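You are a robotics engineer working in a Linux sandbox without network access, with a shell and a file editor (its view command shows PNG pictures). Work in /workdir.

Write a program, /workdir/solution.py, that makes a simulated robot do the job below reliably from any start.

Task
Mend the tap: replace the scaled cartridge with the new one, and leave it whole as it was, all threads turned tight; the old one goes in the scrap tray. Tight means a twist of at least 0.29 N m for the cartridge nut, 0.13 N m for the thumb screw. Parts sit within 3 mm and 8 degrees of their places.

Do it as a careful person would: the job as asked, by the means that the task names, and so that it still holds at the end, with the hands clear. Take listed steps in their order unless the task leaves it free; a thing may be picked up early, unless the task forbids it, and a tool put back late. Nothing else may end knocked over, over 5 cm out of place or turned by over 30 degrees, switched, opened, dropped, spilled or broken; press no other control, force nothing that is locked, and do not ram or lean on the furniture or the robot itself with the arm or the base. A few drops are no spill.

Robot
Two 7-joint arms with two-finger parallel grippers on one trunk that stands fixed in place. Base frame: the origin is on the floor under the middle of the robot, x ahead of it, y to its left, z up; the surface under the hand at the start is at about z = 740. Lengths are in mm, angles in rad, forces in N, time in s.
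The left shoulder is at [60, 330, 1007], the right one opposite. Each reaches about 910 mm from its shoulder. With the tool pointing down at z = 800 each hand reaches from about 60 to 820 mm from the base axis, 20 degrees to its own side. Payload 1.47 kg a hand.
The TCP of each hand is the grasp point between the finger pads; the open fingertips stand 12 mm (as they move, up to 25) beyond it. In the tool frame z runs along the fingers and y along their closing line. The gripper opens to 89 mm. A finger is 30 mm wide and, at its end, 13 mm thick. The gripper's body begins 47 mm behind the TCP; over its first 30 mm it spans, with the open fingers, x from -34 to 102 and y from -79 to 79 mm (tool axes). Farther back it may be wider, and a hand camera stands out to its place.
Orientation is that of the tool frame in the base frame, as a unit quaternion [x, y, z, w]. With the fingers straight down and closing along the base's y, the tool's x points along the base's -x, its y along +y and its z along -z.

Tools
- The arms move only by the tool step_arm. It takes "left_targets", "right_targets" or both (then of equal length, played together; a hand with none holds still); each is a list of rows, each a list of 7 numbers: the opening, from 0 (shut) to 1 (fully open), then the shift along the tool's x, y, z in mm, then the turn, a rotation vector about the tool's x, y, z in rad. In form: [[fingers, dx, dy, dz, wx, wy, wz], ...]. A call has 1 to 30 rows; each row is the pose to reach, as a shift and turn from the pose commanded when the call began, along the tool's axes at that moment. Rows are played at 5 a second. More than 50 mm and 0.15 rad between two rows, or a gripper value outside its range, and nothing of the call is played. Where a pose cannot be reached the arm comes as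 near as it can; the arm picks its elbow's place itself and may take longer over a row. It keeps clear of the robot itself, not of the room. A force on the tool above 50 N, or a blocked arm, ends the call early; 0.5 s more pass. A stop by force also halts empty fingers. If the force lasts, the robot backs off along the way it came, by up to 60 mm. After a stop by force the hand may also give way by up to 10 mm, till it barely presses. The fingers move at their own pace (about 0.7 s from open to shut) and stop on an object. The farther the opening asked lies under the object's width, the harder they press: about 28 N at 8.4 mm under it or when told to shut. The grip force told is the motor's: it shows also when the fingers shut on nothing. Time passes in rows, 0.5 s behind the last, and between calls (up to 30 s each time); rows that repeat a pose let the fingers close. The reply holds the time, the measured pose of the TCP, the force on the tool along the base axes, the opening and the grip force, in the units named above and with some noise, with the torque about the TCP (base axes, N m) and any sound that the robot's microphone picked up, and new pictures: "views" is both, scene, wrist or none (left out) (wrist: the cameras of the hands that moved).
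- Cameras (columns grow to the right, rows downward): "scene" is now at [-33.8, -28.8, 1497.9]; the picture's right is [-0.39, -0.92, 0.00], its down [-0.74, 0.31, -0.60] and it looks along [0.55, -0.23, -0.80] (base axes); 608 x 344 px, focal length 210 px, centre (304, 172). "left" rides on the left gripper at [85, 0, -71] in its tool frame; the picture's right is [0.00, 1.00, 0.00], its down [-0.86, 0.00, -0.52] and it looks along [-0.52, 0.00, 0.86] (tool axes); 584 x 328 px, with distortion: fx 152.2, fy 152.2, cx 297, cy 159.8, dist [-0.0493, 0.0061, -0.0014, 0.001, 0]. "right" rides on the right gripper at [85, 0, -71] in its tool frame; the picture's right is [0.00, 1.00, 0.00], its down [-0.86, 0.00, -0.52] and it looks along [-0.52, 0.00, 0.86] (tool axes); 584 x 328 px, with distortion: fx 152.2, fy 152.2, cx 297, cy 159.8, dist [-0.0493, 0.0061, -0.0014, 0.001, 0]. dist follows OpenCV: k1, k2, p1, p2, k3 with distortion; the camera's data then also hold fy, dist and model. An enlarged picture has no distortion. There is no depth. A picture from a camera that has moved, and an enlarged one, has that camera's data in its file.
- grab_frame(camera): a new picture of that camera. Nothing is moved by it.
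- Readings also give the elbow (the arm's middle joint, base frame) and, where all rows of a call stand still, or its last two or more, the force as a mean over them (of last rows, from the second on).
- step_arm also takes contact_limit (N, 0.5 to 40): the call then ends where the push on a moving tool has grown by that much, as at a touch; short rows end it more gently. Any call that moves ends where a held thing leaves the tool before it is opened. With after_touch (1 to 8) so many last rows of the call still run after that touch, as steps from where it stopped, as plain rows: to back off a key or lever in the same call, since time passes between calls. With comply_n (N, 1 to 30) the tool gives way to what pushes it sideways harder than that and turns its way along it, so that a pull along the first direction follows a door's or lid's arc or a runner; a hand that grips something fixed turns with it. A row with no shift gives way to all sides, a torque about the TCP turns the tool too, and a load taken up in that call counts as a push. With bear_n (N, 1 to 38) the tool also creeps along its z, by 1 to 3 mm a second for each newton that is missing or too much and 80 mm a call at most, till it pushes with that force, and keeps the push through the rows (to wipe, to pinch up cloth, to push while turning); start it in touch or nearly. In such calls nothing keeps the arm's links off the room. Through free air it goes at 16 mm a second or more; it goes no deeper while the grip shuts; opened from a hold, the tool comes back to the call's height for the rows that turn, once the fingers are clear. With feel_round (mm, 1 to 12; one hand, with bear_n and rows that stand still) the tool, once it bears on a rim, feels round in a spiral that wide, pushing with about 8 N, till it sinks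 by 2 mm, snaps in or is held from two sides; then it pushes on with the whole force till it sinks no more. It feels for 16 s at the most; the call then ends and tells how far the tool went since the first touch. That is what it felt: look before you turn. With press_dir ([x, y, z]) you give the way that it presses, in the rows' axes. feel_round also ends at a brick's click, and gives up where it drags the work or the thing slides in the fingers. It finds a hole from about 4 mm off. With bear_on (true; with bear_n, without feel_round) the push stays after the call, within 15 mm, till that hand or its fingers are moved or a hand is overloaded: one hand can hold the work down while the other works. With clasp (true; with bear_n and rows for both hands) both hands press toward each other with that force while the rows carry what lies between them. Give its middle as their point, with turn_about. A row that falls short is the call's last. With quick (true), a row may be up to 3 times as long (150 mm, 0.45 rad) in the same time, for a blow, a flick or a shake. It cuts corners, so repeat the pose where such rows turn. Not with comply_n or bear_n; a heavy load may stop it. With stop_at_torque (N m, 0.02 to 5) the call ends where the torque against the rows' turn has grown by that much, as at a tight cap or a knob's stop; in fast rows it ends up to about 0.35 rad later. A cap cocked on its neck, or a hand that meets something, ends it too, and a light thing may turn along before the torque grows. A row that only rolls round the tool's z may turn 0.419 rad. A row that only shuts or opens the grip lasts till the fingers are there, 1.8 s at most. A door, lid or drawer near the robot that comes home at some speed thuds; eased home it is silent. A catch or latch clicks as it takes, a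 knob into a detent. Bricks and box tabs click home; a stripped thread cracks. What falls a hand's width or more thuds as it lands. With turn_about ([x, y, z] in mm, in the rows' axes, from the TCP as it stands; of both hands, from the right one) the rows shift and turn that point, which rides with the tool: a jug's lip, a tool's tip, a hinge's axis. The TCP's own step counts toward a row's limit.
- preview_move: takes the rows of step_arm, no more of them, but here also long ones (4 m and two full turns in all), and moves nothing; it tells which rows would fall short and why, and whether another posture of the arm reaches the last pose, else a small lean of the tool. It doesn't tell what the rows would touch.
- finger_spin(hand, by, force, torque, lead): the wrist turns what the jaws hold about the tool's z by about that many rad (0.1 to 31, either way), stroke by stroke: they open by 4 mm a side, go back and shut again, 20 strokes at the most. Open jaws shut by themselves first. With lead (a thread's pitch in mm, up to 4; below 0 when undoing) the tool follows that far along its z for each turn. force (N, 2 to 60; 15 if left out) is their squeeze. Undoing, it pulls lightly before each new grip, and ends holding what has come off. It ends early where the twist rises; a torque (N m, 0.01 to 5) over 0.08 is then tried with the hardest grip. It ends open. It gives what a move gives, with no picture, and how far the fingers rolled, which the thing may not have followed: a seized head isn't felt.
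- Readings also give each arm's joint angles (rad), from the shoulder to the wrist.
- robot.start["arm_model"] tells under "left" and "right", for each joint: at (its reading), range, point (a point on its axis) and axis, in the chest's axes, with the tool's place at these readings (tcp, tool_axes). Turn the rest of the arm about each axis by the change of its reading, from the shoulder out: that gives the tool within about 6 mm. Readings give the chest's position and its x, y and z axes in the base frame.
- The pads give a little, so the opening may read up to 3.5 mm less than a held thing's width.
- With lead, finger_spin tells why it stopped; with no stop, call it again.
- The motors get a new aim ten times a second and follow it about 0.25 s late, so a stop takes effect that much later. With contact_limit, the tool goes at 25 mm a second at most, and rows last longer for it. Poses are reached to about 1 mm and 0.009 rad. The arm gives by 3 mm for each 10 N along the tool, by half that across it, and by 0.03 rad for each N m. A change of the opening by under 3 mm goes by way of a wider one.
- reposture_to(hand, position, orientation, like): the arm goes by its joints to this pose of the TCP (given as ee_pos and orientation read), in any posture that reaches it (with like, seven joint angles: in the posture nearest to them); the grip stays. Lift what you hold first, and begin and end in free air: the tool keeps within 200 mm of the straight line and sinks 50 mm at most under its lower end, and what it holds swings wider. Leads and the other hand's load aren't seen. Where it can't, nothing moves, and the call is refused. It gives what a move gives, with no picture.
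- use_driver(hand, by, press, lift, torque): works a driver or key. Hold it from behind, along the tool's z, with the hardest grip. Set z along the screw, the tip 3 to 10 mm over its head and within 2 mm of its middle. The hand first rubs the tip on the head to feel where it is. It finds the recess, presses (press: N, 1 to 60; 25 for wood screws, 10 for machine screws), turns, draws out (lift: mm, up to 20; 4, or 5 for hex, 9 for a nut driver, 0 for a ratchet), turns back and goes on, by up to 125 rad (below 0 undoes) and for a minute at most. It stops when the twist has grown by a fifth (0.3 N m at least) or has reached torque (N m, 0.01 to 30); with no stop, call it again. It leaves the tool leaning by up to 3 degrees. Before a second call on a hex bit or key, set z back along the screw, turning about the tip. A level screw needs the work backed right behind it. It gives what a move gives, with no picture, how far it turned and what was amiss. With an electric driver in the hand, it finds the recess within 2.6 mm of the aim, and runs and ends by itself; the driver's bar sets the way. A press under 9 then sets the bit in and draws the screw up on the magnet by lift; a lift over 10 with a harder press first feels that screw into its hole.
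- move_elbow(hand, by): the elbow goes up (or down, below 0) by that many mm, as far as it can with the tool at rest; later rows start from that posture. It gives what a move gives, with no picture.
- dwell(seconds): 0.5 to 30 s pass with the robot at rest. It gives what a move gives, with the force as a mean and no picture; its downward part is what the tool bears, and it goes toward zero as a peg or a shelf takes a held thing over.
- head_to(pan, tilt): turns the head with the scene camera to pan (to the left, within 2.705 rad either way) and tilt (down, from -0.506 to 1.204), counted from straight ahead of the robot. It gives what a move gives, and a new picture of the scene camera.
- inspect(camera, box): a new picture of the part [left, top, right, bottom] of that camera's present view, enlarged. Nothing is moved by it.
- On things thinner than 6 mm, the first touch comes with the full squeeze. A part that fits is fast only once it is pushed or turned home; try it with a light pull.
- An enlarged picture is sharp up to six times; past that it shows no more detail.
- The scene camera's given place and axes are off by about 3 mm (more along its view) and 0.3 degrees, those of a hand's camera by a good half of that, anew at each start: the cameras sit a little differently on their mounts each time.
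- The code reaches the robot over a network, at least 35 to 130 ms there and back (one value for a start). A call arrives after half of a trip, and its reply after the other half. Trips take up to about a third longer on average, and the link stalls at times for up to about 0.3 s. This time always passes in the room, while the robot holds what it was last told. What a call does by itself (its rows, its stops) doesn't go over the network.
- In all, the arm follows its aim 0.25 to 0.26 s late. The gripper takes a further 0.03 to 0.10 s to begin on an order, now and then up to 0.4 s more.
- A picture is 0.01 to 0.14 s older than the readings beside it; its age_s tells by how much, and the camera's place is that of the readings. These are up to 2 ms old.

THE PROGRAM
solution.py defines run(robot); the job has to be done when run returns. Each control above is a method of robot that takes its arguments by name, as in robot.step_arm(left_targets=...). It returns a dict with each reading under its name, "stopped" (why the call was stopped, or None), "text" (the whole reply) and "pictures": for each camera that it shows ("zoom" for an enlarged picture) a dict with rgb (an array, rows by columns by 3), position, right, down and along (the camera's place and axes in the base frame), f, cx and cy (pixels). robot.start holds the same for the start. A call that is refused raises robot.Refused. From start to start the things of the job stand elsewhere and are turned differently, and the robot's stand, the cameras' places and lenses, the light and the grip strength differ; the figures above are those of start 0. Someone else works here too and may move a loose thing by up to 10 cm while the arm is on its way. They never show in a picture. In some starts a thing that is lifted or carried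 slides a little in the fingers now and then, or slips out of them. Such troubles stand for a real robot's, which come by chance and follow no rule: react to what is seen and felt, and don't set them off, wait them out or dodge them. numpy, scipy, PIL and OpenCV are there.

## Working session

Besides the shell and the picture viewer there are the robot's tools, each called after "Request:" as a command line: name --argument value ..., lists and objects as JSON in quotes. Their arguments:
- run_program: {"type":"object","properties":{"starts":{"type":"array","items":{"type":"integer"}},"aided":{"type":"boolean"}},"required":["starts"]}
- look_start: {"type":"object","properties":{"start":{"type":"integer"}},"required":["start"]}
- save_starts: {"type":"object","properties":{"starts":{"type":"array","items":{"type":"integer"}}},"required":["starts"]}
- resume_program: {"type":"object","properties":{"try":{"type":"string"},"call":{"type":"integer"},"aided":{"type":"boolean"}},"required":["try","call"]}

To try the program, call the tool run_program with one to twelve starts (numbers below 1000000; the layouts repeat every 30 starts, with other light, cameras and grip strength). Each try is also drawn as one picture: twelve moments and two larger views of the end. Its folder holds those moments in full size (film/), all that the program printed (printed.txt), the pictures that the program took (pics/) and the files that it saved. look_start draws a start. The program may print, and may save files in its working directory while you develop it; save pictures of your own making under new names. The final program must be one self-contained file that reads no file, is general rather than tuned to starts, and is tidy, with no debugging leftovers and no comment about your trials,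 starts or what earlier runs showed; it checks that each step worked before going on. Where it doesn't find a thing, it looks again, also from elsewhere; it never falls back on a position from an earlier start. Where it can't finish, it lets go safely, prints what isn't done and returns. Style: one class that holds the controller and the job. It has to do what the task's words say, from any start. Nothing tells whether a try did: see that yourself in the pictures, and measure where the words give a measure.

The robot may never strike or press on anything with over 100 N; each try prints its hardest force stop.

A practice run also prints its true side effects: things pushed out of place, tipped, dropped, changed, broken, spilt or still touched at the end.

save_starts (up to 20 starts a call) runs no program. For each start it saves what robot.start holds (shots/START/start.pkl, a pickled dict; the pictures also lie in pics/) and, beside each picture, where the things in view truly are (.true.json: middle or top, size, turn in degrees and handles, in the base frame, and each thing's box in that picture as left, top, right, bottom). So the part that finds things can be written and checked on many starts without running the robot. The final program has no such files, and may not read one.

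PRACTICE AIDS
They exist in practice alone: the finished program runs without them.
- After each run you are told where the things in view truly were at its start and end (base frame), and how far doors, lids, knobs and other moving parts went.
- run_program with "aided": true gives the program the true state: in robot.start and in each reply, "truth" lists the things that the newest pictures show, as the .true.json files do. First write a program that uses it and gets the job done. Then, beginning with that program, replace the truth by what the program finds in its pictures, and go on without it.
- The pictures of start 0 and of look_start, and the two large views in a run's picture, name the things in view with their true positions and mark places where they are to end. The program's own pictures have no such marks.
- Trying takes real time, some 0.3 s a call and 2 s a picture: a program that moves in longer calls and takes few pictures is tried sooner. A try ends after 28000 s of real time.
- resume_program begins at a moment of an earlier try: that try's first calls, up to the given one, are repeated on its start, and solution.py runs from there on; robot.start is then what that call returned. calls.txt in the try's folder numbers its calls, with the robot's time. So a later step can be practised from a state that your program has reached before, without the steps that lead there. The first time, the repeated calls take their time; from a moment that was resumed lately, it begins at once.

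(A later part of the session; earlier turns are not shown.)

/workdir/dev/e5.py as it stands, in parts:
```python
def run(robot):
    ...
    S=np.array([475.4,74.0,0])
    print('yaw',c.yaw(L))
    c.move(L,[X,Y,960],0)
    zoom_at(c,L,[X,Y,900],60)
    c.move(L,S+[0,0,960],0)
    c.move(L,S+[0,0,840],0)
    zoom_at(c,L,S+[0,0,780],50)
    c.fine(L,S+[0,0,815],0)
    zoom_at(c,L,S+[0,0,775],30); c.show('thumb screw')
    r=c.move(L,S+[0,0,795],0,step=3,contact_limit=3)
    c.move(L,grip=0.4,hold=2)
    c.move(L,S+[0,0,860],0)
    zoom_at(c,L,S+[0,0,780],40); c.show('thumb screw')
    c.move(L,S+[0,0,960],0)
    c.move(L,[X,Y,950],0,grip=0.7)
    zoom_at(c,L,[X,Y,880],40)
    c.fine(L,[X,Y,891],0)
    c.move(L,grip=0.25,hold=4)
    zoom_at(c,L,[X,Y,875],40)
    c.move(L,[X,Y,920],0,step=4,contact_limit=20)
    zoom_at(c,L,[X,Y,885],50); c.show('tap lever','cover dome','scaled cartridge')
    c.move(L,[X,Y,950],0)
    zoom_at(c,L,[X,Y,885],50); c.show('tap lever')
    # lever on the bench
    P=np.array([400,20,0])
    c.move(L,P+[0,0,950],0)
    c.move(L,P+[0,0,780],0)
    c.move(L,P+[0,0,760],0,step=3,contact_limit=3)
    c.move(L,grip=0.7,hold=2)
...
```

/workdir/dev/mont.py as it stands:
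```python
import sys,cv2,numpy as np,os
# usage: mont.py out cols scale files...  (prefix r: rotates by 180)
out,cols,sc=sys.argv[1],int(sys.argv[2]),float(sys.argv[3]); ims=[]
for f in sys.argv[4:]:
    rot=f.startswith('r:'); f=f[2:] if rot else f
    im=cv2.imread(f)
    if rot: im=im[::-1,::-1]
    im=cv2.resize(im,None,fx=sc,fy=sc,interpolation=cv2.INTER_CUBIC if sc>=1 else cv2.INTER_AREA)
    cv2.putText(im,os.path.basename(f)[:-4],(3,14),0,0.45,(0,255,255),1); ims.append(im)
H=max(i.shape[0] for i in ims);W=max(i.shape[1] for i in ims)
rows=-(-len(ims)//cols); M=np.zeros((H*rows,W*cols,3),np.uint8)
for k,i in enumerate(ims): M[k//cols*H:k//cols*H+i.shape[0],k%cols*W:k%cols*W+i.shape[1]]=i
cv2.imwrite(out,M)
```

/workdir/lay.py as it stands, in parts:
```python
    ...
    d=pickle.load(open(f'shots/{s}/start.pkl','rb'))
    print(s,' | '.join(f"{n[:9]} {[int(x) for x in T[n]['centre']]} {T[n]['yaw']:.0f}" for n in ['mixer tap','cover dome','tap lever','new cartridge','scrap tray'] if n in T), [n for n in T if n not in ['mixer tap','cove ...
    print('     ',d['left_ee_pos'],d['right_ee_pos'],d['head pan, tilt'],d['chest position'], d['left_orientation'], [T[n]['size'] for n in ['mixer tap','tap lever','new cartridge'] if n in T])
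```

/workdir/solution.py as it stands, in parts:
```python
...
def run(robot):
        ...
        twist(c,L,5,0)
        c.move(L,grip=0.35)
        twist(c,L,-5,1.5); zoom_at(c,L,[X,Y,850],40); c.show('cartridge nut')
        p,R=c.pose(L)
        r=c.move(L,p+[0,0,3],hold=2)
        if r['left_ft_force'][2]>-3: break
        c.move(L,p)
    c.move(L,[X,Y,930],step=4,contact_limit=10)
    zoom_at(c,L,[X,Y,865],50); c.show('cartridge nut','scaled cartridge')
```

```bash
cd /workdir; head -24 runs/013_start0/printed.txt | cut -c1-200
```

```text
l [ 547. -100.  960.] -> [547.2, -101.0, 959.7] y0.008 j7 -2.213 F [-0.4, -0.4, -0.5] M [0.03, 0.02, -0.04] w 49.7 27.6  
l [400. 120. 960.] -> [402.6, 120.8, 958.9] y-0.004 j7 -2.747 F [-0.2, 0.0, -0.4] M [-0.03, 0.0, 0.01] w 49.7 28.2  
l [400. 120. 790.] -> [398.5, 118.1, 792.5] y-0.002 j7 -2.482 F [-0.3, -0.4, -0.6] M [0.05, -0.01, 0.02] w 49.7 27.7  
l [400. 120. 770.] -> [398.3, 120.0, 781.5] y-0.002 j7 -2.431 F [0.2, 0.3, 1.6] M [-0.01, 0.01, 0.01] w 49.7 27.8 stopped in row 5 (left hand): the force on the tool changed by as much 
l [398.3 120.  781.5] -> [398.8, 120.8, 781.6] y-0.002 j7 -2.452 F [0.2, 0.7, 0.4] M [0.0, 0.01, 0.0] w 71.1 0.1  
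l [400. 120. 850.] -> [399.9, 118.9, 849.9] y0.002 j7 -2.627 F [0.9, 0.5, 0.0] M [-0.02, -0.02, -0.01] w 71.1 0.1  
  TRUTH ['cover dome', [399.0, 120.0, 758.0], [50.0, 50.0, 36.0], -90.0, 0, [740.0, 776.0]]
l [400. 120. 960.] -> [398.8, 119.8, 961.1] y-0.000 j7 -2.737 F [-0.1, 0.4, -0.3] M [-0.02, 0.0, 0.0] w 71.1 0.0  
l [ 547. -100.  940.] -> [551.4, -97.7, 938.6] y0.002 j7 -2.217 F [-0.3, 0.2, 0.9] M [0.02, -0.01, 0.02] w 57.8 0.1  
  TRUTH ['cartridge nut', [547.0, -100.0, 843.0], [45.0, 45.0, 22.0], -90.0, 0, [832.0, 854.0]]
l [ 547. -100.  860.] -> [544.8, -101.5, 858.6] y0.000 j7 -2.168 F [0.2, 0.0, -1.1] M [0.0, 0.0, 0.0] w 57.8 0.1  
l [ 547. -100.  860.] -> [546.2, -99.6, 861.1] y0.000 j7 -2.173 F [0.0, -0.6, -0.2] M [0.0, 0.02, -0.01] w 57.8 0.0  
l [546.2 -99.6 861.1] -> [546.2, -99.8, 861.2] y0.000 j7 -2.173 F [-1.4, 1.6, 2.4] M [-0.12, 0.17, 0.17] w 45.0 28.0  
twist -0.2 t 200.0 [546.3, -99.9, 861.2] y0.200 j7 -1.988 F [0.9, -2.6, -0.2] M [0.49, 0.16, 0.05] w 45.0 27.8  
twist -0.3 t 201.2 [546.4, -100.0, 861.3] y0.497 j7 -1.714 F [2.8, -5.3, 0.2] M [0.35, 0.09, -0.07] w 45.0 28.2  
twist -4.5 t 204.0 [546.9, -99.1, 862.5] y5.002 j7 2.47 F [3.4, -3.8, -2.3] M [-0.1, 0.37, -0.05] w 45.0 27.7  
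  TRUTH ['cartridge nut', [547.0, -100.0, 844.0], [45.0, 45.0, 22.0], -164.0, 0, [833.0, 855.0]]
l [546.9 -99.1 862.5] -> [546.0, -99.5, 863.7] y4.996 j7 2.471 F [-0.7, 0.4, -0.4] M [0.01, -0.02, -0.02] w 55.1 0.1  
twist 5 t 209.1 [546.4, -98.8, 863.1] y-0.006 j7 -2.18 F [0.2, -0.6, -0.8] M [0.0, -0.01, 0.02] w 55.1 0.0  
l [546.4 -98.8 863.1] -> [546.4, -99.7, 862.8] y-0.006 j7 -2.178 F [0.6, -2.7, 0.2] M [0.27, 0.05, 0.06] w 45.1 27.8  
twist -5 t 213.8 [546.9, -99.3, 864.3] y4.999 j7 2.471 F [0.2, -0.5, -1.1] M [0.0, -0.06, -0.03] w 45.1 28.0  
  TRUTH ['cartridge nut', [547.0, -100.0, 845.0], [45.0, 45.0, 22.0], 124.0, 0, [834.0, 856.0]]
l [546.9 -99.3 867.3] -> [546.9, -99.3, 864.3] y4.999 j7 2.473 F [4.0, -4.2, -6.7] M [-0.02, -0.21, -0.02] w 45.1 28.1  
l [546.9 -99.3 864.3] -> [546.9, -99.3, 864.3] y4.999 j7 2.473 F [0.3, -1.5, -6.3] M [-0.04, -0.17, -0.03] w 45.1 27.6  
```

```bash
cd /workdir; cat > dev/base.py <<'E'
import numpy as np, cv2, json
from scipy.spatial.transform import Rotation as Rot
DOWN = np.array([[-1., 0, 0], [0, 1, 0], [0, 0, -1]])
UP=np.array([0,0,1.])
def Rz(a): return Rot.from_rotvec([0,0,a]).as_matrix()
def Ry(a): return Rot.from_rotvec([0,a,0]).as_matrix()
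def Rx(a): return Rot.from_rotvec([a,0,0]).as_matrix()
def wrap(a): return (a+np.pi)%(2*np.pi)-np.pi
def at(xy,z): return np.array([xy[0],xy[1],z],float)
def tip(w): return float(np.interp(w,[0,11,22,31,40,49,58,71,88.7],[24.5,25.3,25.2,24.9,24.2,23.2,21.6,18.5,12.3]))
class C:
    def __init__(s, robot):
        s.r = robot; s.last = {}; s.truth={}; s.log=[]
        s.note(robot.start)
        if 'left_ee_pos' not in s.last: s.note(robot.dwell(seconds=0.5))
        s.grip={h:max(0,s.last[h+'_width']-(12 if s.last[h+'_grasp_force']>5 else 0)) for h in ('left','right')}
        s.cmd={}
        for h in ('left','right'): s.sync(h)
    def note(s, rep):
        s.last={**s.last,**rep}
        for t in rep.get('truth') or []: s.truth[t['name']]=t
        return rep
    def pose(s,h):
        return np.array(s.last[h+'_ee_pos']), Rot.from_quat(s.last[h+'_orientation']).as_matrix()
    def az(s,h):
        e=s.pose(h)[0]-np.array(s.last[h+'_elbow']); return np.arctan2(e[1],e[0])
    def yaw(s,h):
        p,R=s.pose(h); y=np.arctan2(-R[0,1],R[1,1])
        j=s.last[h+'_joint angles'][6]; est=s.az(h)+(j+np.pi)*(1 if h=='left' else -1)
        return est+wrap(y-est)
    def sync(s,h,keep_turn=False):
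        p,R=s.pose(h); y=s.yaw(h); T=Rot.from_matrix(Rz(-y)@R@DOWN).as_rotvec()
        if keep_turn: y,T=s.cmd[h][1:]
        s.cmd[h]=(p,y,T)
    def play(s,h,poses,quiet=False,**kw):
        rep=None
        while poses:
            part,poses=poses[:30],poses[30:]
            p0,y0,T0=s.cmd[h]; R0=Rz(y0)@Rot.from_rotvec(T0).as_matrix()@DOWN
            rows=[]; 
            for q,y,T,g in part:
                R=Rz(y)@Rot.from_rotvec(T).as_matrix()@DOWN
                rows.append([float(x) for x in [min(1,g/88.7),*(R0.T@(q-p0)),*Rot.from_matrix(R0.T@R).as_rotvec()]])
            rep=s.note(s.r.step_arm(**{h+'_targets':rows},views='none',**kw))
            s.cmd[h]=part[-1][:3]
            if rep['stopped'] or 'bear_n' in kw or 'comply_n' in kw:
                s.sync(h,keep_turn=abs(s.yaw(h)-part[-1][1])<0.02)
            if rep['stopped']: break
        ex={k:v for k,v in rep.items() if k not in('stopped','text','t','pictures','truth') and not k.startswith(('left_','right_','chest','head')) and 'allow a turn' not in k}
        print('%.0f'%rep['t'],h[0],np.round(part[-1][0],1),'->',rep[h+'_ee_pos'],'y%.3f'%s.yaw(h),'j%.2f'%rep[h+'_joint angles'][6],'F',rep[h+'_ft_force'],'M',rep[h+'_moment'],'w',rep[h+'_width'],rep[h+'_grasp_force'],(rep['stopped'] or '')[:110],ex or '')
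        return rep
    def move(s,h,p=None,yaw=None,tilt=0,grip=None,step=45,hold=0,**kw):
        p0,y0,T0=s.cmd[h]
        p=p0 if p is None else np.array(p,float); yaw=y0 if yaw is None else yaw
        if grip is not None: s.grip[h]=grip
        T1=np.array([0,tilt,0.])
        roll=np.linalg.norm(p-p0)<1e-6 and np.linalg.norm(T1-T0)<1e-6 and abs(tilt)<1e-6
        n=max(np.linalg.norm(p-p0)/step,np.hypot(yaw-y0,np.linalg.norm(T1-T0))/(0.41 if roll else 0.145))
        k=int(max(1,np.ceil(n)))
        w=np.ones(k)
        if step>10 and np.linalg.norm(p-p0)>25: w=np.r_[0.5,np.ones(max(k-1,1)),0.5,0.2]
        u=list(np.cumsum(w)/w.sum())+[1]*hold
        return s.play(h,[(p0+(p-p0)*a,y0+(yaw-y0)*a,T0+(T1-T0)*a,s.grip[h]) for a in u],**kw)
    def fine(s,h,p,yaw=None,n=2,tol=0.5,**kw):
        r=s.move(h,p,yaw,**kw)
        for i in range(n):
            e=p-s.pose(h)[0]
            if np.linalg.norm(e[:2])<tol and abs(e[2])<1 or r['stopped']: break
            r=s.move(h,s.cmd[h][0]+e*0.8,**kw)
        return r
    def twist(s,h,by,dz=0,rate=0.41,hold=0,**kw):
        p0,y0,T0=s.cmd[h]; n=int(np.ceil(abs(by)/rate))
        return s.play(h,[(p0+UP*dz*i/n,y0+by*i/n,T0,s.grip[h]) for i in list(range(1,n+1))+[n]*hold],**kw)
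    def brief(s,h,r):
        print('   ',' | '.join(l.replace(h+'_','') for l in r['text'].split('\n') if not l.startswith(('left_' if h=='right' else 'right_','chest','head'))))
    def spin(s,h,**kw):
        r=s.note(s.r.finger_spin(hand=h,**kw)); s.grip[h]=max(0,r[h+'_width']-(12 if r[h+'_grasp_force']>5 else 0)); s.sync(h)
        print('SPIN',kw); s.brief(h,r)
        return r
    def show(s,*names):
        for n in names:
            t=s.truth.get(n); print('  TRUTH',[t[k] for k in ('name','centre','yaw','tilt')] if t else None)
    def keep(s,tag,h,rep):
        pic=list(rep['pictures'].values())[0]; k=len(s.log); name='v%03d_%s'%(k,tag)
        cv2.imwrite(name+'.png',pic['rgb'][:,:,::-1])
        d={a:(b.tolist() if hasattr(b,'tolist') else b) for a,b in pic.items() if a!='rgb'}
        d.update(hand=h,truth=rep.get('truth'),tcp=s.last.get(h+'_ee_pos'),quat=s.last.get(h+'_orientation'),width=s.last.get(h+'_width'))
        json.dump(d,open(name+'.json','w')); s.log.append(name); return pic
    def frame(s,h,tag):
        return s.keep(tag,h,s.note(s.r.grab_frame(camera=h)))
    def zoom(c,h,P,half,tag='z'):
        p,R=c.pose(h); o=p+R@np.array([85,0,-71.]); ax=R@np.array([[0,1,0],[-0.8556,0,-0.5178],[-0.5178,0,0.8556]]).T
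        q=ax.T@(np.array(P)-o); x,y=q[0]/q[2],q[1]/q[2]; r2=x*x+y*y; k=1-0.0493*r2+0.0061*r2*r2
        u,v=297+152.2*x*k,160+152.2*y*k; s=152.2*half/q[2]
        return c.keep(tag,h,c.note(c.r.inspect(camera=h,box=[int(max(0,u-s*1.78)),int(max(0,v-s)),int(min(584,u+s*1.78)),int(min(328,v+s))])))
E
cat > dev/a1.py <<'E'
L,Rr='left','right'
class Job(C):
    def T(s,n): return np.array(s.truth[n]['centre'],float)
    def go(s,h,xy,z,yaw,grip=None,high=960,**kw):
        p=s.cmd[h][0]
        if np.linalg.norm(p[:2]-xy[:2])>10:
            if p[2]<high: s.move(h,at(p,high))
            s.move(h,at(xy,max(high,z)),yaw,grip=grip)
        return s.move(h,at(xy,z),yaw,grip=grip,**kw)
    def unscrew(s,h,name,dia,pitch):
        lo=s.az(h)+0.3; hi=s.az(h)+5.95
        for k in range(9):
            s.move(h,grip=dia-12)
            z0=s.cmd[h][0].copy(); a=hi-s.cmd[h][1]; rise=pitch*a/2/np.pi
            r=s.twist(h,a,rise+2.5,hold=2); s.show(name)
            if r[h+'_mean force'][2]>-2.5:
                r=s.move(h,s.cmd[h][0]+UP*3,hold=2)
                if r[h+'_mean force'][2]>-2.5: return
            s.move(h,z0+UP*rise); s.move(h,grip=dia+9); s.twist(h,lo-hi)
    def screw_in(s,h,name,dia,pitch,torque):
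        lo=s.az(h)+0.3; hi=s.az(h)+5.95
        for k in range(9):
            z0=s.pose(h)[0][2]
            r=s.twist(h,lo-s.cmd[h][1],0,bear_n=4,stop_at_torque=torque); s.show(name)
            if r['stopped']: break
            p=s.pose(h)[0]
            r=s.move(h,at(s.cmd[h][0],p[2]+2.5),hold=2)
            s.move(h,at(s.cmd[h][0],p[2]))
            s.move(h,grip=dia+9); s.twist(h,hi-lo); s.move(h,grip=dia-12)
    def setdown(s,h,xy,z,yaw,dia,name):
        s.go(h,xy,z+8,yaw); s.move(h,at(xy,z-6),step=3,contact_limit=3); s.move(h,grip=dia+14)
        s.move(h,at(xy,850)); s.zoom(h,at(xy,750),60,'parked'); s.show(name)
    def apart(s):
        tap=s.tap
        s.move(Rr,[380,-420,1050],-0.5)
        s.go(L,tap,960,0.0,grip=50); s.frame(L,'tap'); s.zoom(L,at(tap,885),45,'tap')
        lo=s.az(L)+0.3
        s.go(L,tap,925,lo,grip=40); s.fine(L,at(tap,908.5))
        s.unscrew(L,'thumb screw',22,0.8)
        s.move(L,at(tap,960)); s.move(L,yaw=0.3); s.zoom(L,at(tap,930),30,'held_screw'); s.show('thumb screw')
        b=s.truth['tap kit board']; sock=s.T('tap kit board')+Rz(np.radians(b['yaw']))@[70,-40,0]
        s.go(L,sock,845,0.3); s.zoom(L,at(sock,780),50,'socket')
        off=s.pose(L)[0]-s.T('thumb screw'); s.fine(L,at(sock,769+12.5+off[2]+4))
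        s.move(L,hold=3,bear_n=5,feel_round=3); s.show('thumb screw')
        s.move(L,grip=34); s.move(L,at(sock,850)); s.zoom(L,at(sock,780),40,'parked'); s.show('thumb screw')
        s.go(L,tap,930,0,grip=56); s.zoom(L,at(tap,880),45,'lever_on'); s.fine(L,at(tap,891)); s.move(L,grip=27)
        s.move(L,at(tap,920),step=8); s.move(L,at(tap,960)); s.zoom(L,at(tap,940),45,'held_lever'); s.show('tap lever')
        s.setdown(L,s.park[0],765,0,39,'tap lever')
        s.go(L,tap,925,0,grip=66); s.zoom(L,at(tap,865),45,'dome_on'); s.fine(L,at(tap,865)); s.move(L,grip=38)
        s.move(L,at(tap,885),step=4); s.move(L,at(tap,960)); s.zoom(L,at(tap,945),45,'held_dome'); s.show('cover dome')
        s.setdown(L,s.park[1],778,0,50,'cover dome')
        s.go(L,tap,925,lo,grip=60); s.zoom(L,at(tap,855),45,'nut_on'); s.fine(L,at(tap,860))
        s.unscrew(L,'cartridge nut',45,1.5)
        s.move(L,at(tap,900),step=10); s.move(L,at(tap,960)); s.move(L,yaw=0); s.zoom(L,at(tap,945),45,'held_nut'); s.show('cartridge nut')
        s.setdown(L,s.park[2],768,0,45,'cartridge nut')
        s.go(L,tap,925,0,grip=60); s.zoom(L,at(tap,850),45,'old_on'); s.move(L,at(tap,960)); s.move(L,[420,300,1000],0.6)
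    def swap(s):
        tap=s.tap
        s.go(Rr,tap,925,-0.1,grip=50); s.zoom(Rr,at(tap,850),45,'old_on'); s.fine(Rr,at(tap,868)); s.move(Rr,grip=20)
        s.move(Rr,at(tap,900),step=4,contact_limit=25); s.move(Rr,at(tap,960)); s.zoom(Rr,at(tap,940),50,'held_old'); s.show('scaled cartridge')
        tray=s.T('scrap tray'); s.go(Rr,tray,815,-0.5); s.move(Rr,at(tray,790),step=3,contact_limit=3); s.move(Rr,grip=48)
        s.move(Rr,at(tray,900)); s.zoom(Rr,at(tray,760),70,'tray'); s.show('scaled cartridge'); s.move(Rr,[380,-420,1050],-0.5)
        s.go(L,tap,900,np.pi,grip=50); s.zoom(L,at(tap,835),40,'empty'); s.move(L,yaw=0); s.zoom(L,at(tap,835),40,'empty')
        c=s.T('new cartridge'); y=np.radians(s.truth['new cartridge']['yaw']+90); y=(y-0.1)%(2*np.pi)+0.1
        s.go(L,c,c[2]+80,y); s.zoom(L,c,50,'new'); s.fine(L,at(c,c[2]+21)); s.move(L,grip=20)
        s.move(L,at(c,960)); s.move(L,yaw=0.3); s.zoom(L,at(c,940),50,'held_new'); s.show('new cartridge')
        s.go(L,tap,905,0); s.zoom(L,at(tap,865),50,'new_over'); s.show('new cartridge')
        s.fine(L,at(tap,899)); s.move(L,hold=3,bear_n=10,feel_round=3); s.show('new cartridge')
        s.move(L,grip=48); s.move(L,at(tap,925)); s.zoom(L,at(tap,850),45,'new_on'); s.show('new cartridge')
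    def pick(s,name,xy,z,dia,yaw=0):
        s.go(L,xy,z+60,yaw,grip=dia+16); s.zoom(L,at(xy,z-15),50,'pick'); s.fine(L,at(xy,z)); s.move(L,grip=dia-12); s.move(L,at(xy,960)); s.show(name)
    def together(s):
        tap=s.tap
        s.pick('cartridge nut',s.T('cartridge nut'),768,45)
        s.go(L,tap,925,0); hi=s.az(L)+5.95; s.move(L,yaw=hi-0.6); s.fine(L,at(tap,914)); s.zoom(L,at(tap,880),45,'nut_over')
        s.move(L,at(tap,860),step=3,contact_limit=4); s.show('cartridge nut'); s.zoom(L,at(tap,850),45,'nut_set')
        s.twist(L,0.6,bear_n=4)
        s.screw_in(L,'cartridge nut',45,1.5,0.25)
        for i in range(5): s.twist(L,-0.04,hold=1); s.show('cartridge nut')
        s.move(L,grip=60); s.move(L,at(tap,925)); s.move(L,yaw=0); s.zoom(L,at(tap,855),45,'nut_done')
        s.pick('cover dome',s.T('cover dome'),778,50)
        s.go(L,tap,925,0); s.fine(L,at(tap,912)); s.zoom(L,at(tap,885),45,'dome_over')
        s.move(L,at(tap,860),step=3,contact_limit=4); s.show('cover dome'); s.move(L,hold=6,bear_n=20); s.show('cover dome')
        s.move(L,grip=66); s.move(L,at(tap,925)); s.zoom(L,at(tap,865),45,'dome_done'); s.show('cover dome')
        t=s.truth['tap lever']; y=np.radians(t['yaw']+90); hub=s.T('tap lever')+Rz(y)@[34.5,0,0]
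        s.pick('tap lever',hub,765.5,39,y)
        s.go(L,tap,925,0); s.fine(L,at(tap,910)); s.zoom(L,at(tap,885),45,'lever_over'); s.show('tap lever')
        s.move(L,hold=3,bear_n=6,feel_round=3); s.show('tap lever')
        s.move(L,grip=54); s.move(L,at(tap,930)); s.zoom(L,at(tap,880),45,'lever_done'); s.show('tap lever')
        c=s.T('thumb screw'); s.pick('thumb screw',c,c[2]+27.5,22,0.3)
        s.go(L,tap,935,0); s.move(L,yaw=hi-0.6); s.fine(L,at(tap,925)); s.zoom(L,at(tap,890),35,'screw_over')
        s.move(L,hold=3,bear_n=4,feel_round=2); s.show('thumb screw')
        s.twist(L,0.6,bear_n=4)
        s.screw_in(L,'thumb screw',22,0.8,0.12)
        for i in range(5): s.twist(L,-0.03,hold=1); s.show('thumb screw')
        s.move(L,grip=40); s.move(L,at(tap,960)); s.move(L,yaw=0); s.zoom(L,at(tap,885),45,'done')
def run(robot):
    j=Job(robot); j.tap=np.array([547.,-100]); j.park=[np.array([400.,10]),np.array([390.,110]),np.array([390.,200])]
    j.apart(); j.swap(); j.together()
E
cat dev/base.py dev/a1.py > solution.py
```

```text
(no output)
```

Request:
run_program --starts '[0]' --aided true

```text
start 0: the program ran to its end; ended at 442 s after 282 calls; force stops 0; side effects: none; picture: runs/014_start0/film.png
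truly, at the start (base frame, mm): new cartridge middle [517.0, 55.0, 787.0], turned -41.0 degrees; tap lever middle [513.0, -100.0, 873.0], turned -90.0 degrees; cover dome middle [547.0, -100.0, 846.0], turned -90.0 degrees; thumb screw middle [547.0, -100.0, 881.0], turned -90.0 degrees; scrap top [562.0, -363.0, 744.0], turned -105.0 degrees; scrap tray middle [562.0, -363.0, 755.0], turned -105.0 degrees; mixer tap middle [512.0, -100.0, 790.0], turned -90.0 degrees
truly, at the end (base frame, mm): new cartridge middle [546.0, -100.0, 848.0], turned -90.0 degrees; tap lever middle [513.0, -98.0, 873.0], turned -94.0 degrees; cover dome middle [547.0, -100.0, 846.0], turned -90.0 degrees; thumb screw middle [547.0, -100.0, 883.0], turned -17.0 degrees; scaled cartridge middle [562.0, -363.0, 777.0], turned -112.0 degrees; scrap top [562.0, -363.0, 744.0], turned -105.0 degrees; mixer tap middle [512.0, -100.0, 790.0], turned -90.0 degrees; tap leaflet middle [758.0, -121.0, 873.0], turned -88.0 degrees; tap kit board middle [523.0, 137.0, 754.0], turned -102.0 degrees; scrap tray middle [562.0, -363.0, 755.0], turned -105.0 degrees
truly, parts that move: brown site box right inner wall turns from 90 (shut) to 0 (open) degrees: 0 at the start, 0 to 0 on the way, 0 at the end; brown site box right wall top turns from 90 (shut) to 0 (open) degrees: 0 at the start, 0 to 0 on the way, 0 at the end; brown site box right outer wall turns from 90 (shut) to 0 (open) degrees: 0 at the start, 0 to 0 on the way, 0 at the end; brown site box right front ear turns from 90 (shut) to 0 (open) degrees: -0 at the start, -0 to -0 on the way, -0 at the end
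, 0.2] M [-0.06, 0.05, 0.02] w 22.2 27.5  
422 l [546.  -99.2 911.9] -> [546.6, -99.2, 909.7] y-0.370 j-2.54 F [-4.7, 0.9, 3.8] M [0.01, 0.01, 0.0] w 22.2 28.2  
  TRUTH ['thumb screw', [547.0, -100.0, 883.0], 147.0, 0]
423 l [546.6 -99.2 912.2] -> [546.6, -99.3, 909.7] y-0.370 j-2.54 F [-2.6, -0.9, 0.8] M [0.23, -0.03, -0.01] w 22.2 27.5  
424 l [546.6 -99.2 909.7] -> [546.6, -99.3, 909.7] y-0.370 j-2.54 F [-1.8, -2.0, 2.0] M [0.11, 0.04, -0.03] w 22.2 28.3  
424 l [546.6 -99.2 909.7] -> [547.7, -98.0, 907.4] y-0.376 j-2.56 F [0.0, 0.7, 0.0] M [0.01, 0.01, 0.01] w 30.8 0.5  
428 l [546.6 -99.2 909.7] -> [547.4, -98.2, 907.4] y5.280 j2.75 F [0.2, -1.3, 0.1] M [-0.05, -0.02, -0.02] w 30.8 0.1  
429 l [546.6 -99.2 909.7] -> [547.0, -98.9, 907.3] y5.277 j2.75 F [-1.4, -0.4, 0.4] M [0.03, 0.02, -0.01] w 21.5 28.3  
432 l [546.6 -99.2 909.7] -> [547.9, -100.0, 907.1] y2.574 j0.22 F [-0.5, -2.2, 0.3] M [-0.05, -0.03, -0.01] w 21.5 27.8 stopped in row 8 (left hand): the torque grew by the amount asked; the commanded pose is now the measured one {'stopped in row 8 (left hand)': 'the torque grew by the amount asked; the commanded pose is now the measured one'}
  TRUTH ['thumb screw', [547.0, -100.0, 883.0], -8.0, 0]
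433 l [ 547.9 -100.   907.1] -> [547.9, -100.0, 907.1] y2.543 j0.19 F [-0.2, -0.1, 0.7] M [-0.07, -0.01, 0.01] w 21.5 28.0  
  TRUTH ['thumb screw', [547.0, -100.0, 883.0], -10.0, 0]
434 l [ 547.9 -100.   907.1] -> [547.9, -100.0, 907.1] y2.513 j0.16 F [0.5, -0.5, -0.2] M [0.07, -0.03, 0.01] w 21.5 27.5  
  TRUTH ['thumb screw', [547.0, -100.0, 883.0], -12.0, 0]
435 l [ 547.9 -100.   907.1] -> [547.9, -100.1, 907.1] y2.488 j0.14 F [0.6, -0.3, 0.0] M [-0.11, -0.03, 0.05] w 21.5 28.0  
  TRUTH ['thumb screw', [547.0, -100.0, 883.0], -13.0, 0]
436 l [ 547.9 -100.   907.1] -> [547.9, -100.1, 907.1] y2.456 j0.11 F [-0.7, 0.5, 2.5] M [-0.12, 0.0, 0.05] w 21.5 28.1  
  TRUTH ['thumb screw', [547.0, -100.0, 883.0], -15.0, 0]
437 l [ 547.9 -100.   907.1] -> [547.8, -100.1, 907.1] y2.427 j0.08 F [-0.7, -2.7, 1.8] M [0.11, -0.02, -0.02] w 21.5 28.1  
  TRUTH ['thumb screw', [547.0, -100.0, 883.0], -17.0, 0]
439 l [ 547.9 -100.   907.1] -> [548.2, -100.1, 906.8] y2.427 j0.08 F [0.5, 0.5, -0.1] M [0.02, -0.01, -0.01] w 40.3 0.0  
440 l [ 547. -100.  960.] -> [547.6, -100.5, 961.0] y2.427 j0.07 F [-0.4, 0.0, 0.6] M [-0.02, 0.02, -0.02] w 40.3 0.1  
442 l [ 547. -100.  960.] -> [547.7, -99.9, 959.2] y-0.006 j-2.23 F [0.7, -0.6, 0.1] M [-0.02, -0.01, 0.0] w 40.3 0.1
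```

```bash
cd /workdir; ls runs
```

```text
003_start17
004_start20
005_start0
006_start0
007_start0
008_start0
009_start0
010_start0
011_start0
012_start0
013_start0
014_start0
```

```bash
cd /workdir; cat > dev/lg.sh <<'E'
#!/bin/bash
sed -e "s/stopped in row \([0-9]*\) (\(left\|right\) hand): /STOP\1 /g" -e "s/; the commanded pose.*{/ {/" -e "s/; the commanded pose.*//" -e "s/{'stopped in row.*//" -e 's/, /,/g' -e 's/  */ /g' -e 's/\.0\([],]\)/\1/g' "$1" | cut -c1-230
E
chmod +x dev/lg.sh; dev/lg.sh runs/014_start0/printed.txt | cat -n | sed 's/^ *//' | awk 'NR<=130' | grep -v "w 88" | sed 's/\[[0-9. -]*\] -> //' | awk '/TRUTH|STOP|\{|w 21|w 22|w 45/' | cut -c1-200 | head -100
```

```text
7	10 l [546.8,-99.8,907.5] y-0.436 j-2.80 F [-0.2,-2,-0.5] M [0.04,-0.04,-0.02] w 21.8 27.9 
8	14 l [546.7,-99.8,908.3] y5.192 j2.48 F [0.6,2.7,-6.5] M [0.08,-0.21,0.03] w 21.8 28.5 
9	 TRUTH ['thumb screw',[547,-100,882],-128,0]
10	15 l [546.7,-99.8,908.3] y5.189 j2.48 F [-1.6,2.1,-0.8] M [0.15,-0.12,0.03] w 21.8 27.9 
13	20 l [546,-99.6,908.4] y-0.458 j-2.82 F [0.3,0.5,-0.2] M [0.03,0,-0.01] w 22.3 27.2 
14	24 l [546.7,-99,909.1] y5.189 j2.48 F [-0.7,2.3,-4.8] M [0.01,0,0.01] w 22.3 28.1 
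15	 TRUTH ['thumb screw',[547,-100,883],-164,0]
16	25 l [546.7,-99,909.1] y5.188 j2.48 F [1.3,3.5,-3.4] M [0.05,0.05,-0.04] w 22.3 27.6 
19	30 l [547.2,-99.9,909.3] y-0.462 j-2.82 F [0.4,2.6,0.3] M [0.02,-0.03,-0.02] w 21.5 27.8 
20	34 l [547.1,-99.9,910.3] y5.192 j2.49 F [0.9,0.7,-4.2] M [-0.02,-0.04,0.04] w 21.5 27.8 
21	 TRUTH ['thumb screw',[547,-100,884],160,0]
22	35 l [547,-99.9,910.3] y5.189 j2.49 F [-1.1,0.3,0.4] M [-0.07,0.11,0.01] w 21.5 28.3 
25	40 l [546.6,-99.7,910.3] y-0.460 j-2.81 F [0.5,1.3,-0.3] M [0.03,-0.04,-0.01] w 22.1 27.6 
26	44 l [546.9,-99.5,911] y5.189 j2.49 F [0.5,2.4,-4] M [0,-0.03,-0.01] w 22.1 28.0 
27	 TRUTH ['thumb screw',[547,-100,884],123,0]
28	45 l [546.9,-99.6,911] y5.189 j2.49 F [-0.7,4.1,-1.3] M [0.05,-0.02,0.03] w 22.1 27.9 
31	50 l [546.6,-99.7,910.8] y-0.460 j-2.83 F [-0.8,-0.8,0.3] M [-0.04,-0.02,0] w 22.2 27.8 
32	54 l [546.2,-100.2,914.2] y5.189 j2.50 F [0.6,1.6,0.1] M [0.06,-0.03,0.02] w 22.2 27.9 
33	 TRUTH ['thumb screw',[547,-100,888],87,0]
34	55 l [546.4,-99.9,917.1] y5.189 j2.50 F [0.3,0.7,-0.3] M [0.01,-0.01,0.01] w 22.2 27.9 
35	57 l [546.8,-99.3,960.1] y5.189 j2.52 F [-0.3,-0.7,-0.2] M [-0.01,-0.03,-0.02] w 22.2 27.7 
36	60 l [547,-101.3,959.9] y0.299 j-2.12 F [0.1,-0.2,0.5] M [-0.02,-0.02,0.02] w 22.2 27.7 
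37	 TRUTH ['thumb screw',[548,-101,933],167,0]
38	62 l [475.9,74.3,959.4] y0.303 j-2.29 F [0,0.2,-0.1] M [0,0.04,-0.02] w 22.2 27.7 
39	63 l [475.2,73.5,845.8] y0.303 j-2.29 F [0.5,-1,0.4] M [0.01,-0.01,-0.02] w 22.2 27.7 
40	65 l [475.5,73.9,813.4] y0.303 j-2.31 F [-0.2,-0.9,0.6] M [0.04,-0.04,-0.02] w 22.2 28.0 
41	66 l [475.2,74,811.9] y0.303 j-2.31 F [0.2,0.4,0.2] M [-0.01,-0.03,0] w 22.2 27.9 
42	76 l [471.2,74.3,795.1] y0.301 j-2.30 F [0.7,0.3,0.2] M [0.02,0,-0.05] w 22.2 28.0 STOP4 it sank and bears again,or is held from two sides {'the left tool went since the first touch': [-4.2,1.4,0.1
43	 TRUTH ['thumb screw',[471,75,769],167,1]
46	 TRUTH ['thumb screw',[471,74,769],167,0]
55	 TRUTH ['tap lever',[514,-101,941],-90,3]
58	96 l [400.6,8.7,765.7] y0.006 j-2.35 F [0.7,0.4,-0.3] M [0.01,-0.02,0] w 38.6 27.9 STOP4 the force on the tool changed by as much as was asked 
61	 TRUTH ['tap lever',[366,9,747],-90,6]
68	108 l [547.2,-99.2,882.6] y0.006 j-2.39 F [1.9,-3.1,-2.5] M [-0.06,0,0.01] w 49.4 27.4 {'heard': 'pop'}
70	 TRUTH ['cover dome',[548,-99,935],-90,0]
73	115 l [389.2,109.6,786.6] y0.006 j-2.54 F [-0.7,-0.4,0.9] M [0,0.01,-0.02] w 49.4 28.5 STOP2 the force on the tool changed by as much as was asked 
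76	 TRUTH ['cover dome',[390,110,758],-90,0]
83	127 l [547.9,-100.1,859.1] y-0.436 j-2.82 F [0,1.9,1.1] M [0.11,0.1,0.15] w 45.3 27.9 
85	 TRUTH ['cartridge nut',[547,-100,844],-127,0]
89	138 l [547.6,-100.2,861.3] y-0.448 j-2.83 F [-0.5,-0.7,-0.3] M [0.15,-0.1,-0.04] w 45.6 27.8 
90	141 l [547.5,-100.3,862.6] y5.201 j2.44 F [0.5,-0.3,-5.8] M [0,-0.03,-0.01] w 45.6 28.1 
91	 TRUTH ['cartridge nut',[547,-100,846],-164,0]
92	142 l [547.5,-100.3,862.6] y5.201 j2.44 F [-2.1,1.9,0.3] M [0.04,0.01,0.04] w 45.6 27.8 
95	148 l [548,-100.2,862.1] y-0.443 j-2.81 F [1,2.1,0.9] M [0.02,0.04,0.01] w 45.2 28.3 
96	151 l [547.7,-100.6,863.3] y5.205 j2.44 F [0.4,-0.4,-7.1] M [0,-0.07,0.03] w 45.2 27.5 
97	 TRUTH ['cartridge nut',[547,-100,847],160,0]
98	152 l [547.7,-100.6,863.3] y5.204 j2.44 F [-1.4,0.5,-1.5] M [0.02,0.03,0.06] w 45.2 27.7 
101	157 l [547.8,-100.2,863.4] y-0.448 j-2.82 F [1.1,1.7,0.9] M [0.04,-0.03,0.01] w 45.1 28.5 
102	161 l [547.5,-100.1,866.9] y5.204 j2.45 F [0.3,-0.1,-0.9] M [-0.02,0,0] w 45.1 27.9 
103	 TRUTH ['cartridge nut',[547,-100,850],123,1]
104	162 l [547.5,-100.1,869.5] y5.201 j2.45 F [-0.3,0.6,-1.2] M [-0.04,0.01,-0.01] w 45.1 27.4 
105	164 l [549.1,-98,898] y5.204 j2.46 F [0.1,-0.5,-1] M [0.02,0,-0.03] w 45.1 28.0 
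106	165 l [548.6,-98.3,957.4] y5.201 j2.49 F [-0.5,1,-1.2] M [0.01,0.03,0.02] w 45.1 28.3 
108	 TRUTH ['cartridge nut',[549,-99,940],-177,1]
111	174 l [389.4,200.8,767.7] y0.006 j-2.79 F [0.1,0.9,0.8] M [0.03,0.02,0] w 44.8 28.5 STOP5 the force on the tool changed by as much as was asked 
114	 TRUTH ['cartridge nut',[389,201,751],-178,0]
128	 TRUTH ['scaled cartridge',[547,-100,941],-89,0]
```

```bash
cd /workdir; sed -n 42p runs/014_start0/printed.txt; dev/lg.sh runs/014_start0/printed.txt | cat -n | sed 's/^ *//' | awk 'NR>122 && NR<262' | sed 's/\[[0-9. -]*\] -> //; s/the force on the tool changed.*//' | awk '/TRUTH|STOP|\{|w [2345][0-9.]* 2[0-9]/' | cut -c1-230
```

```text
76 l [475.4  74.1 811.4] -> [471.2, 74.3, 795.1] y0.301 j-2.30 F [0.7, 0.3, 0.2] M [0.02, 0.0, -0.05] w 22.2 28.0 stopped in row 4 (left hand): it sank and bears again, or is held from two sides; the commanded pose is now th {'the left tool went since the first touch': [-4.2, 1.4, 0.1], 'stopped in row 4 (left hand)': 'it sank and bears again, or is held from two sides; the commanded pose is now the measured one'}
125	196 r [546.2,-100.4,867.9] y-0.094 j-2.14 F [0.1,0.1,0.4] M [-0.01,0.03,-0.02] w 34.7 27.9 
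126	198 r [546.9,-100.4,901] y-0.094 j-2.18 F [-1.1,-1.2,-1] M [-0.03,0.02,-0.02] w 34.7 27.9 
127	200 r [547.1,-99.2,960.9] y-0.094 j-2.22 F [0,0.9,-1] M [-0.01,-0.06,-0.02] w 34.7 27.6 
128	 TRUTH ['scaled cartridge',[547,-100,941],-89,0]
129	202 r [560.9,-363.6,961.6] y-0.495 j-2.38 F [0,-0.1,-0.8] M [0.01,0,-0.03] w 34.7 28.2 
130	204 r [562.3,-363.2,815.6] y-0.493 j-2.22 F [-0.6,-0.5,-1.2] M [0,0,-0.03] w 34.7 28.3 
131	206 r [562.6,-363,796.8] y-0.493 j-2.19 F [1.1,-0.3,0.8] M [0.03,-0.01,-0.01] w 34.7 28.3 STOP9 
134	 TRUTH ['scaled cartridge',[562,-363,777],-112,0]
145	229 l [512.7,54.8,807.7] y0.840 j-1.62 F [0.3,0.2,0.1] M [-0.01,-0.02,0] w 34.3 28.0 
146	231 l [515.9,54.7,958.3] y0.840 j-1.69 F [-0.4,0.6,0.1] M [-0.01,-0.02,0.04] w 34.3 27.7 
147	232 l [516.3,54.7,957.9] y0.303 j-2.22 F [0.6,-0.4,0] M [0,0.02,0.05] w 34.3 27.2 
148	 TRUTH ['new cartridge',[516,55,938],-73,0]
149	234 l [551.4,-100.4,957.2] y0.006 j-2.27 F [1,0,-0.2] M [-0.01,0.04,0.01] w 34.3 28.0 
150	235 l [551.7,-100.7,902.4] y0.006 j-2.25 F [-0.5,-0.1,-0.4] M [0.02,-0.02,0.01] w 34.3 27.9 
151	 TRUTH ['new cartridge',[552,-101,882],-90,0]
152	236 l [550.7,-100.3,896.4] y0.006 j-2.25 F [-0.8,-0.3,-1.6] M [0,0.01,-0.03] w 34.3 28.0 
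153	237 l [547.2,-100.2,898.1] y0.006 j-2.24 F [-0.5,0.6,-1.3] M [0.03,-0.01,-0.02] w 34.3 27.6 
154	241 l [546.7,-99.9,868.7] y0.008 j-2.23 F [-0.5,0,0.6] M [-0.03,0,0] w 34.3 27.8 STOP4 it sank and bears again,or is held from two sides {'the left tool went since the first touch': [-0.7,0.7,-24.8],'stopped 
155	 TRUTH ['new cartridge',[547,-100,848],-90,0]
158	 TRUTH ['new cartridge',[547,-100,848],-90,0]
164	252 l [388.6,200.9,768.6] y0.008 j-2.71 F [-0.1,0.5,0.9] M [-0.02,-0.01,-0.01] w 44.7 27.7 
165	254 l [386,197.6,964.6] y0.006 j-2.87 F [-1,0.3,-0.4] M [0.01,0.03,-0.01] w 44.7 27.9 
166	 TRUTH ['cartridge nut',[386,198,947],-178,0]
167	257 l [547.7,-101,960.4] y0.008 j-2.25 F [0.4,-0.2,-0.9] M [0.01,0,0.03] w 44.7 27.7 
168	258 l [546.9,-100.8,924.7] y0.008 j-2.24 F [-0.1,0.4,-0.1] M [-0.02,0.02,0] w 44.7 27.9 
169	261 l [546.2,-101,924] y4.518 j2.02 F [-0.8,-0.4,-0.8] M [-0.03,-0.02,0.03] w 44.7 27.8 
170	262 l [546.8,-99.4,913.2] y4.528 j2.02 F [-0.3,-0.8,-0.8] M [-0.04,-0.01,0.02] w 44.7 27.6 
171	263 l [547.2,-100.1,913.3] y4.528 j2.02 F [-0.1,-0.1,-1] M [-0.03,0,0.02] w 44.7 27.8 
172	267 l [547.2,-99.7,865.1] y4.528 j2.02 F [-0.8,0.8,0] M [-0.01,0,0.01] w 44.7 28.1 STOP19 
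173	 TRUTH ['cartridge nut',[547,-100,847],81,0]
174	269 l [547.5,-101.1,864.4] y5.111 j2.56 F [3.2,-0.4,1.3] M [-0.01,0.01,-0.46] w 45.0 27.5 
175	272 l [548.4,-100.3,862.6] y-0.330 j-2.50 F [2.8,0.3,0.5] M [-0.08,-0.1,0.01] w 45.0 28.1 
176	 TRUTH ['cartridge nut',[547,-100,846],133,0]
177	274 l [548.4,-100.3,862.6] y-0.330 j-2.50 F [4.2,-0.8,-3.1] M [-0.05,-0.05,0.01] w 45.0 27.9 
178	274 l [548.4,-100.3,862.6] y-0.332 j-2.50 F [2.3,-1.4,2] M [-0.01,0,-0.01] w 45.0 27.7 
181	280 l [547.8,-100.6,861.7] y5.321 j2.76 F [0.5,0.5,-0.1] M [-0.02,0,0.02] w 45.5 27.6 
182	284 l [547.9,-99.9,860.2] y-0.338 j-2.50 F [-2.5,2.4,2.7] M [-0.01,-0.08,0.07] w 45.5 28.7 
183	 TRUTH ['cartridge nut',[547,-100,845],169,0]
184	285 l [548,-99.9,860.3] y-0.334 j-2.49 F [0.8,0.6,0.4] M [-0.17,-0.03,-0.06] w 45.5 27.4 
185	286 l [548,-99.9,860.3] y-0.334 j-2.49 F [-1.2,2.7,2.1] M [0.3,-0.01,0.02] w 45.5 28.2 
188	291 l [547.5,-100.6,858.9] y5.320 j2.77 F [1.3,0.7,0.1] M [-0.14,-0.17,0] w 45.4 27.3 
189	295 l [547.7,-100.1,857.4] y-0.334 j-2.48 F [-2,5.3,2.9] M [-0.47,-0.01,0.03] w 45.4 27.1 
190	 TRUTH ['cartridge nut',[547,-100,843],-155,0]
191	296 l [547.7,-100.1,857.4] y-0.330 j-2.49 F [1.5,-1.6,-0.2] M [-0.17,-0.16,-0.04] w 45.4 28.4 
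192	297 l [547.7,-100.1,857.3] y-0.327 j-2.48 F [-1.9,5.6,1.6] M [-0.46,0.29,0.01] w 45.4 27.5 
195	303 l [547.6,-100.4,855.4] y5.321 j2.77 F [-2.7,0.8,0.6] M [0.11,-0.19,-0.04] w 45.5 28.1 
196	305 l [546.5,-99.4,854.2] y2.696 j0.34 F [-1.7,0.9,0.9] M [0.25,0.02,-0.43] w 44.8 27.8 STOP8 the torque grew by the amount asked 
197	 TRUTH ['cartridge nut',[547,-100,843],62,0]
198	306 l [546.8,-99.5,854.2] y2.686 j0.33 F [-2.9,-0.7,-0.3] M [0.16,-0.01,0.33] w 44.8 28.0 
199	 TRUTH ['cartridge nut',[547,-100,843],62,0]
200	307 l [547.4,-99.8,854.2] y2.649 j0.29 F [-1.4,-1.3,-1.1] M [-0.22,-0.01,0.3] w 44.8 27.2 
201	 TRUTH ['cartridge nut',[547,-100,843],62,0]
202	308 l [548.3,-100.3,854.4] y2.611 j0.26 F [0.2,-3,-0.3] M [0.2,-0.14,0.56] w 44.8 27.9 
203	 TRUTH ['cartridge nut',[547,-100,843],62,0]
204	309 l [547.6,-99.9,854.3] y2.572 j0.22 F [0.5,-0.7,1.2] M [-0.3,0.16,0.51] w 45.2 27.2 
205	 TRUTH ['cartridge nut',[547,-100,843],62,0]
206	310 l [547.8,-100.2,854.3] y2.528 j0.18 F [0.4,0,-0.5] M [-0.05,-0.04,0.5] w 45.2 28.1 
207	 TRUTH ['cartridge nut',[547,-100,843],62,0]
217	324 l [390,109.4,777.4] y0.020 j-2.38 F [-0.5,0.3,-0.5] M [0.01,-0.02,-0.03] w 49.7 28.2 
218	326 l [386.3,107,960.4] y0.020 j-2.69 F [0.4,-0.4,-1.4] M [0,-0.02,0] w 49.7 27.9 
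219	 TRUTH ['cover dome',[386,107,941],-90,0]
220	328 l [548.8,-99.9,959.4] y0.020 j-2.19 F [0,0.7,-0.8] M [-0.02,0,-0.04] w 49.7 27.5 
221	329 l [547.9,-99.7,924.9] y0.020 j-2.18 F [0,0,-0.6] M [0,-0.02,-0.02] w 49.7 28.0 
222	330 l [547.9,-100,911.8] y0.020 j-2.17 F [0.4,-0.5,-0.9] M [-0.02,-0.02,0] w 49.7 27.8 
223	331 l [546.3,-100.4,911.5] y0.020 j-2.17 F [-0.6,0.5,0] M [-0.03,-0.02,-0.03] w 49.7 28.2 
224	332 l [546.8,-99.3,912.4] y0.020 j-2.17 F [-0.1,-0.3,-0.3] M [0,0,0.02] w 49.7 28.2 
225	335 l [547.5,-99.7,875.7] y0.020 j-2.15 F [0.6,-0.6,-0.2] M [-0.01,0.02,0.02] w 49.7 27.7 STOP15 
226	 TRUTH ['cover dome',[547,-100,856],-90,0]
227	337 l [547.2,-99.9,865.4] y0.020 j-2.15 F [-10.4,10.8,19.3] M [0.28,0.24,0.02] w 49.7 28.1 {'heard': 'snap'}
228	 TRUTH ['cover dome',[547,-100,846],-90,0]
231	 TRUTH ['cover dome',[547,-100,846],-90,0]
238	350 l [401.5,8.3,764.3] y-0.002 j-2.05 F [-2.7,2.6,15.1] M [0.12,0.2,-0.04] w 39.0 28.3 
239	352 l [402.7,9.8,946.9] y0.002 j-2.37 F [0,-0.1,-1.5] M [0.01,0,0.01] w 39.0 28.0 
240	 TRUTH ['tap lever',[367,10,930],-90,5]
241	354 l [548.8,-100.1,947] y-0.000 j-2.20 F [0.7,-0.3,-0.6] M [0.02,0.01,-0.02] w 39.0 27.8 
242	356 l [547.2,-99.5,912.3] y0.000 j-2.18 F [-0.1,-0.6,-1.3] M [0,0.02,-0.04] w 39.0 27.6 
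243	356 l [547.8,-99.8,898.1] y0.002 j-2.17 F [1.7,-1.5,-1] M [0,-0.07,0] w 39.0 27.8 
244	357 l [545.9,-99.2,906.9] y0.000 j-2.18 F [-0.9,0.4,-2] M [0,-0.03,0.02] w 39.0 27.5 
245	358 l [547.6,-100.5,909.3] y0.000 j-2.18 F [0.9,0,-0.9] M [-0.03,-0.01,0.03] w 39.0 27.5 
246	 TRUTH ['tap lever',[512,-101,892],-90,5]
247	377 l [548.1,-100,888.3] y0.004 j-2.18 F [12,-1.8,1] M [-0.01,-0.08,0] w 39.0 28.2 {'the left tool went since the first touch': [-0.1,0.7,-3.6]}
248	 TRUTH ['tap lever',[513,-100,872],-90,4]
251	 TRUTH ['tap lever',[513,-100,872],-90,4]
258	389 l [470.4,73.8,797.2] y0.291 j-2.05 F [-0.1,0,-0.5] M [0.03,-0.01,-0.02] w 22.0 28.1 
259	390 l [464.2,71.2,955.2] y0.293 j-2.25 F [-0.4,0.1,-0.4] M [-0.02,-0.01,-0.02] w 22.0 27.9 
260	 TRUTH ['thumb screw',[465,72,927],167,0]
261	392 l [540,-101.5,955] y-0.004 j-2.20 F [0.2,0.5,0.6] M [-0.04,0,0] w 22.0 27.8 
```

```bash
cd /workdir; python3 dev/mont.py pics/a.png 3 0.9 $(for s in 1 2 3 4 5 7 9 11 13 17 19 20 24 28 29; do echo r:shots/$s/pics/000_left.png; done)
```

```text
(no output)
```

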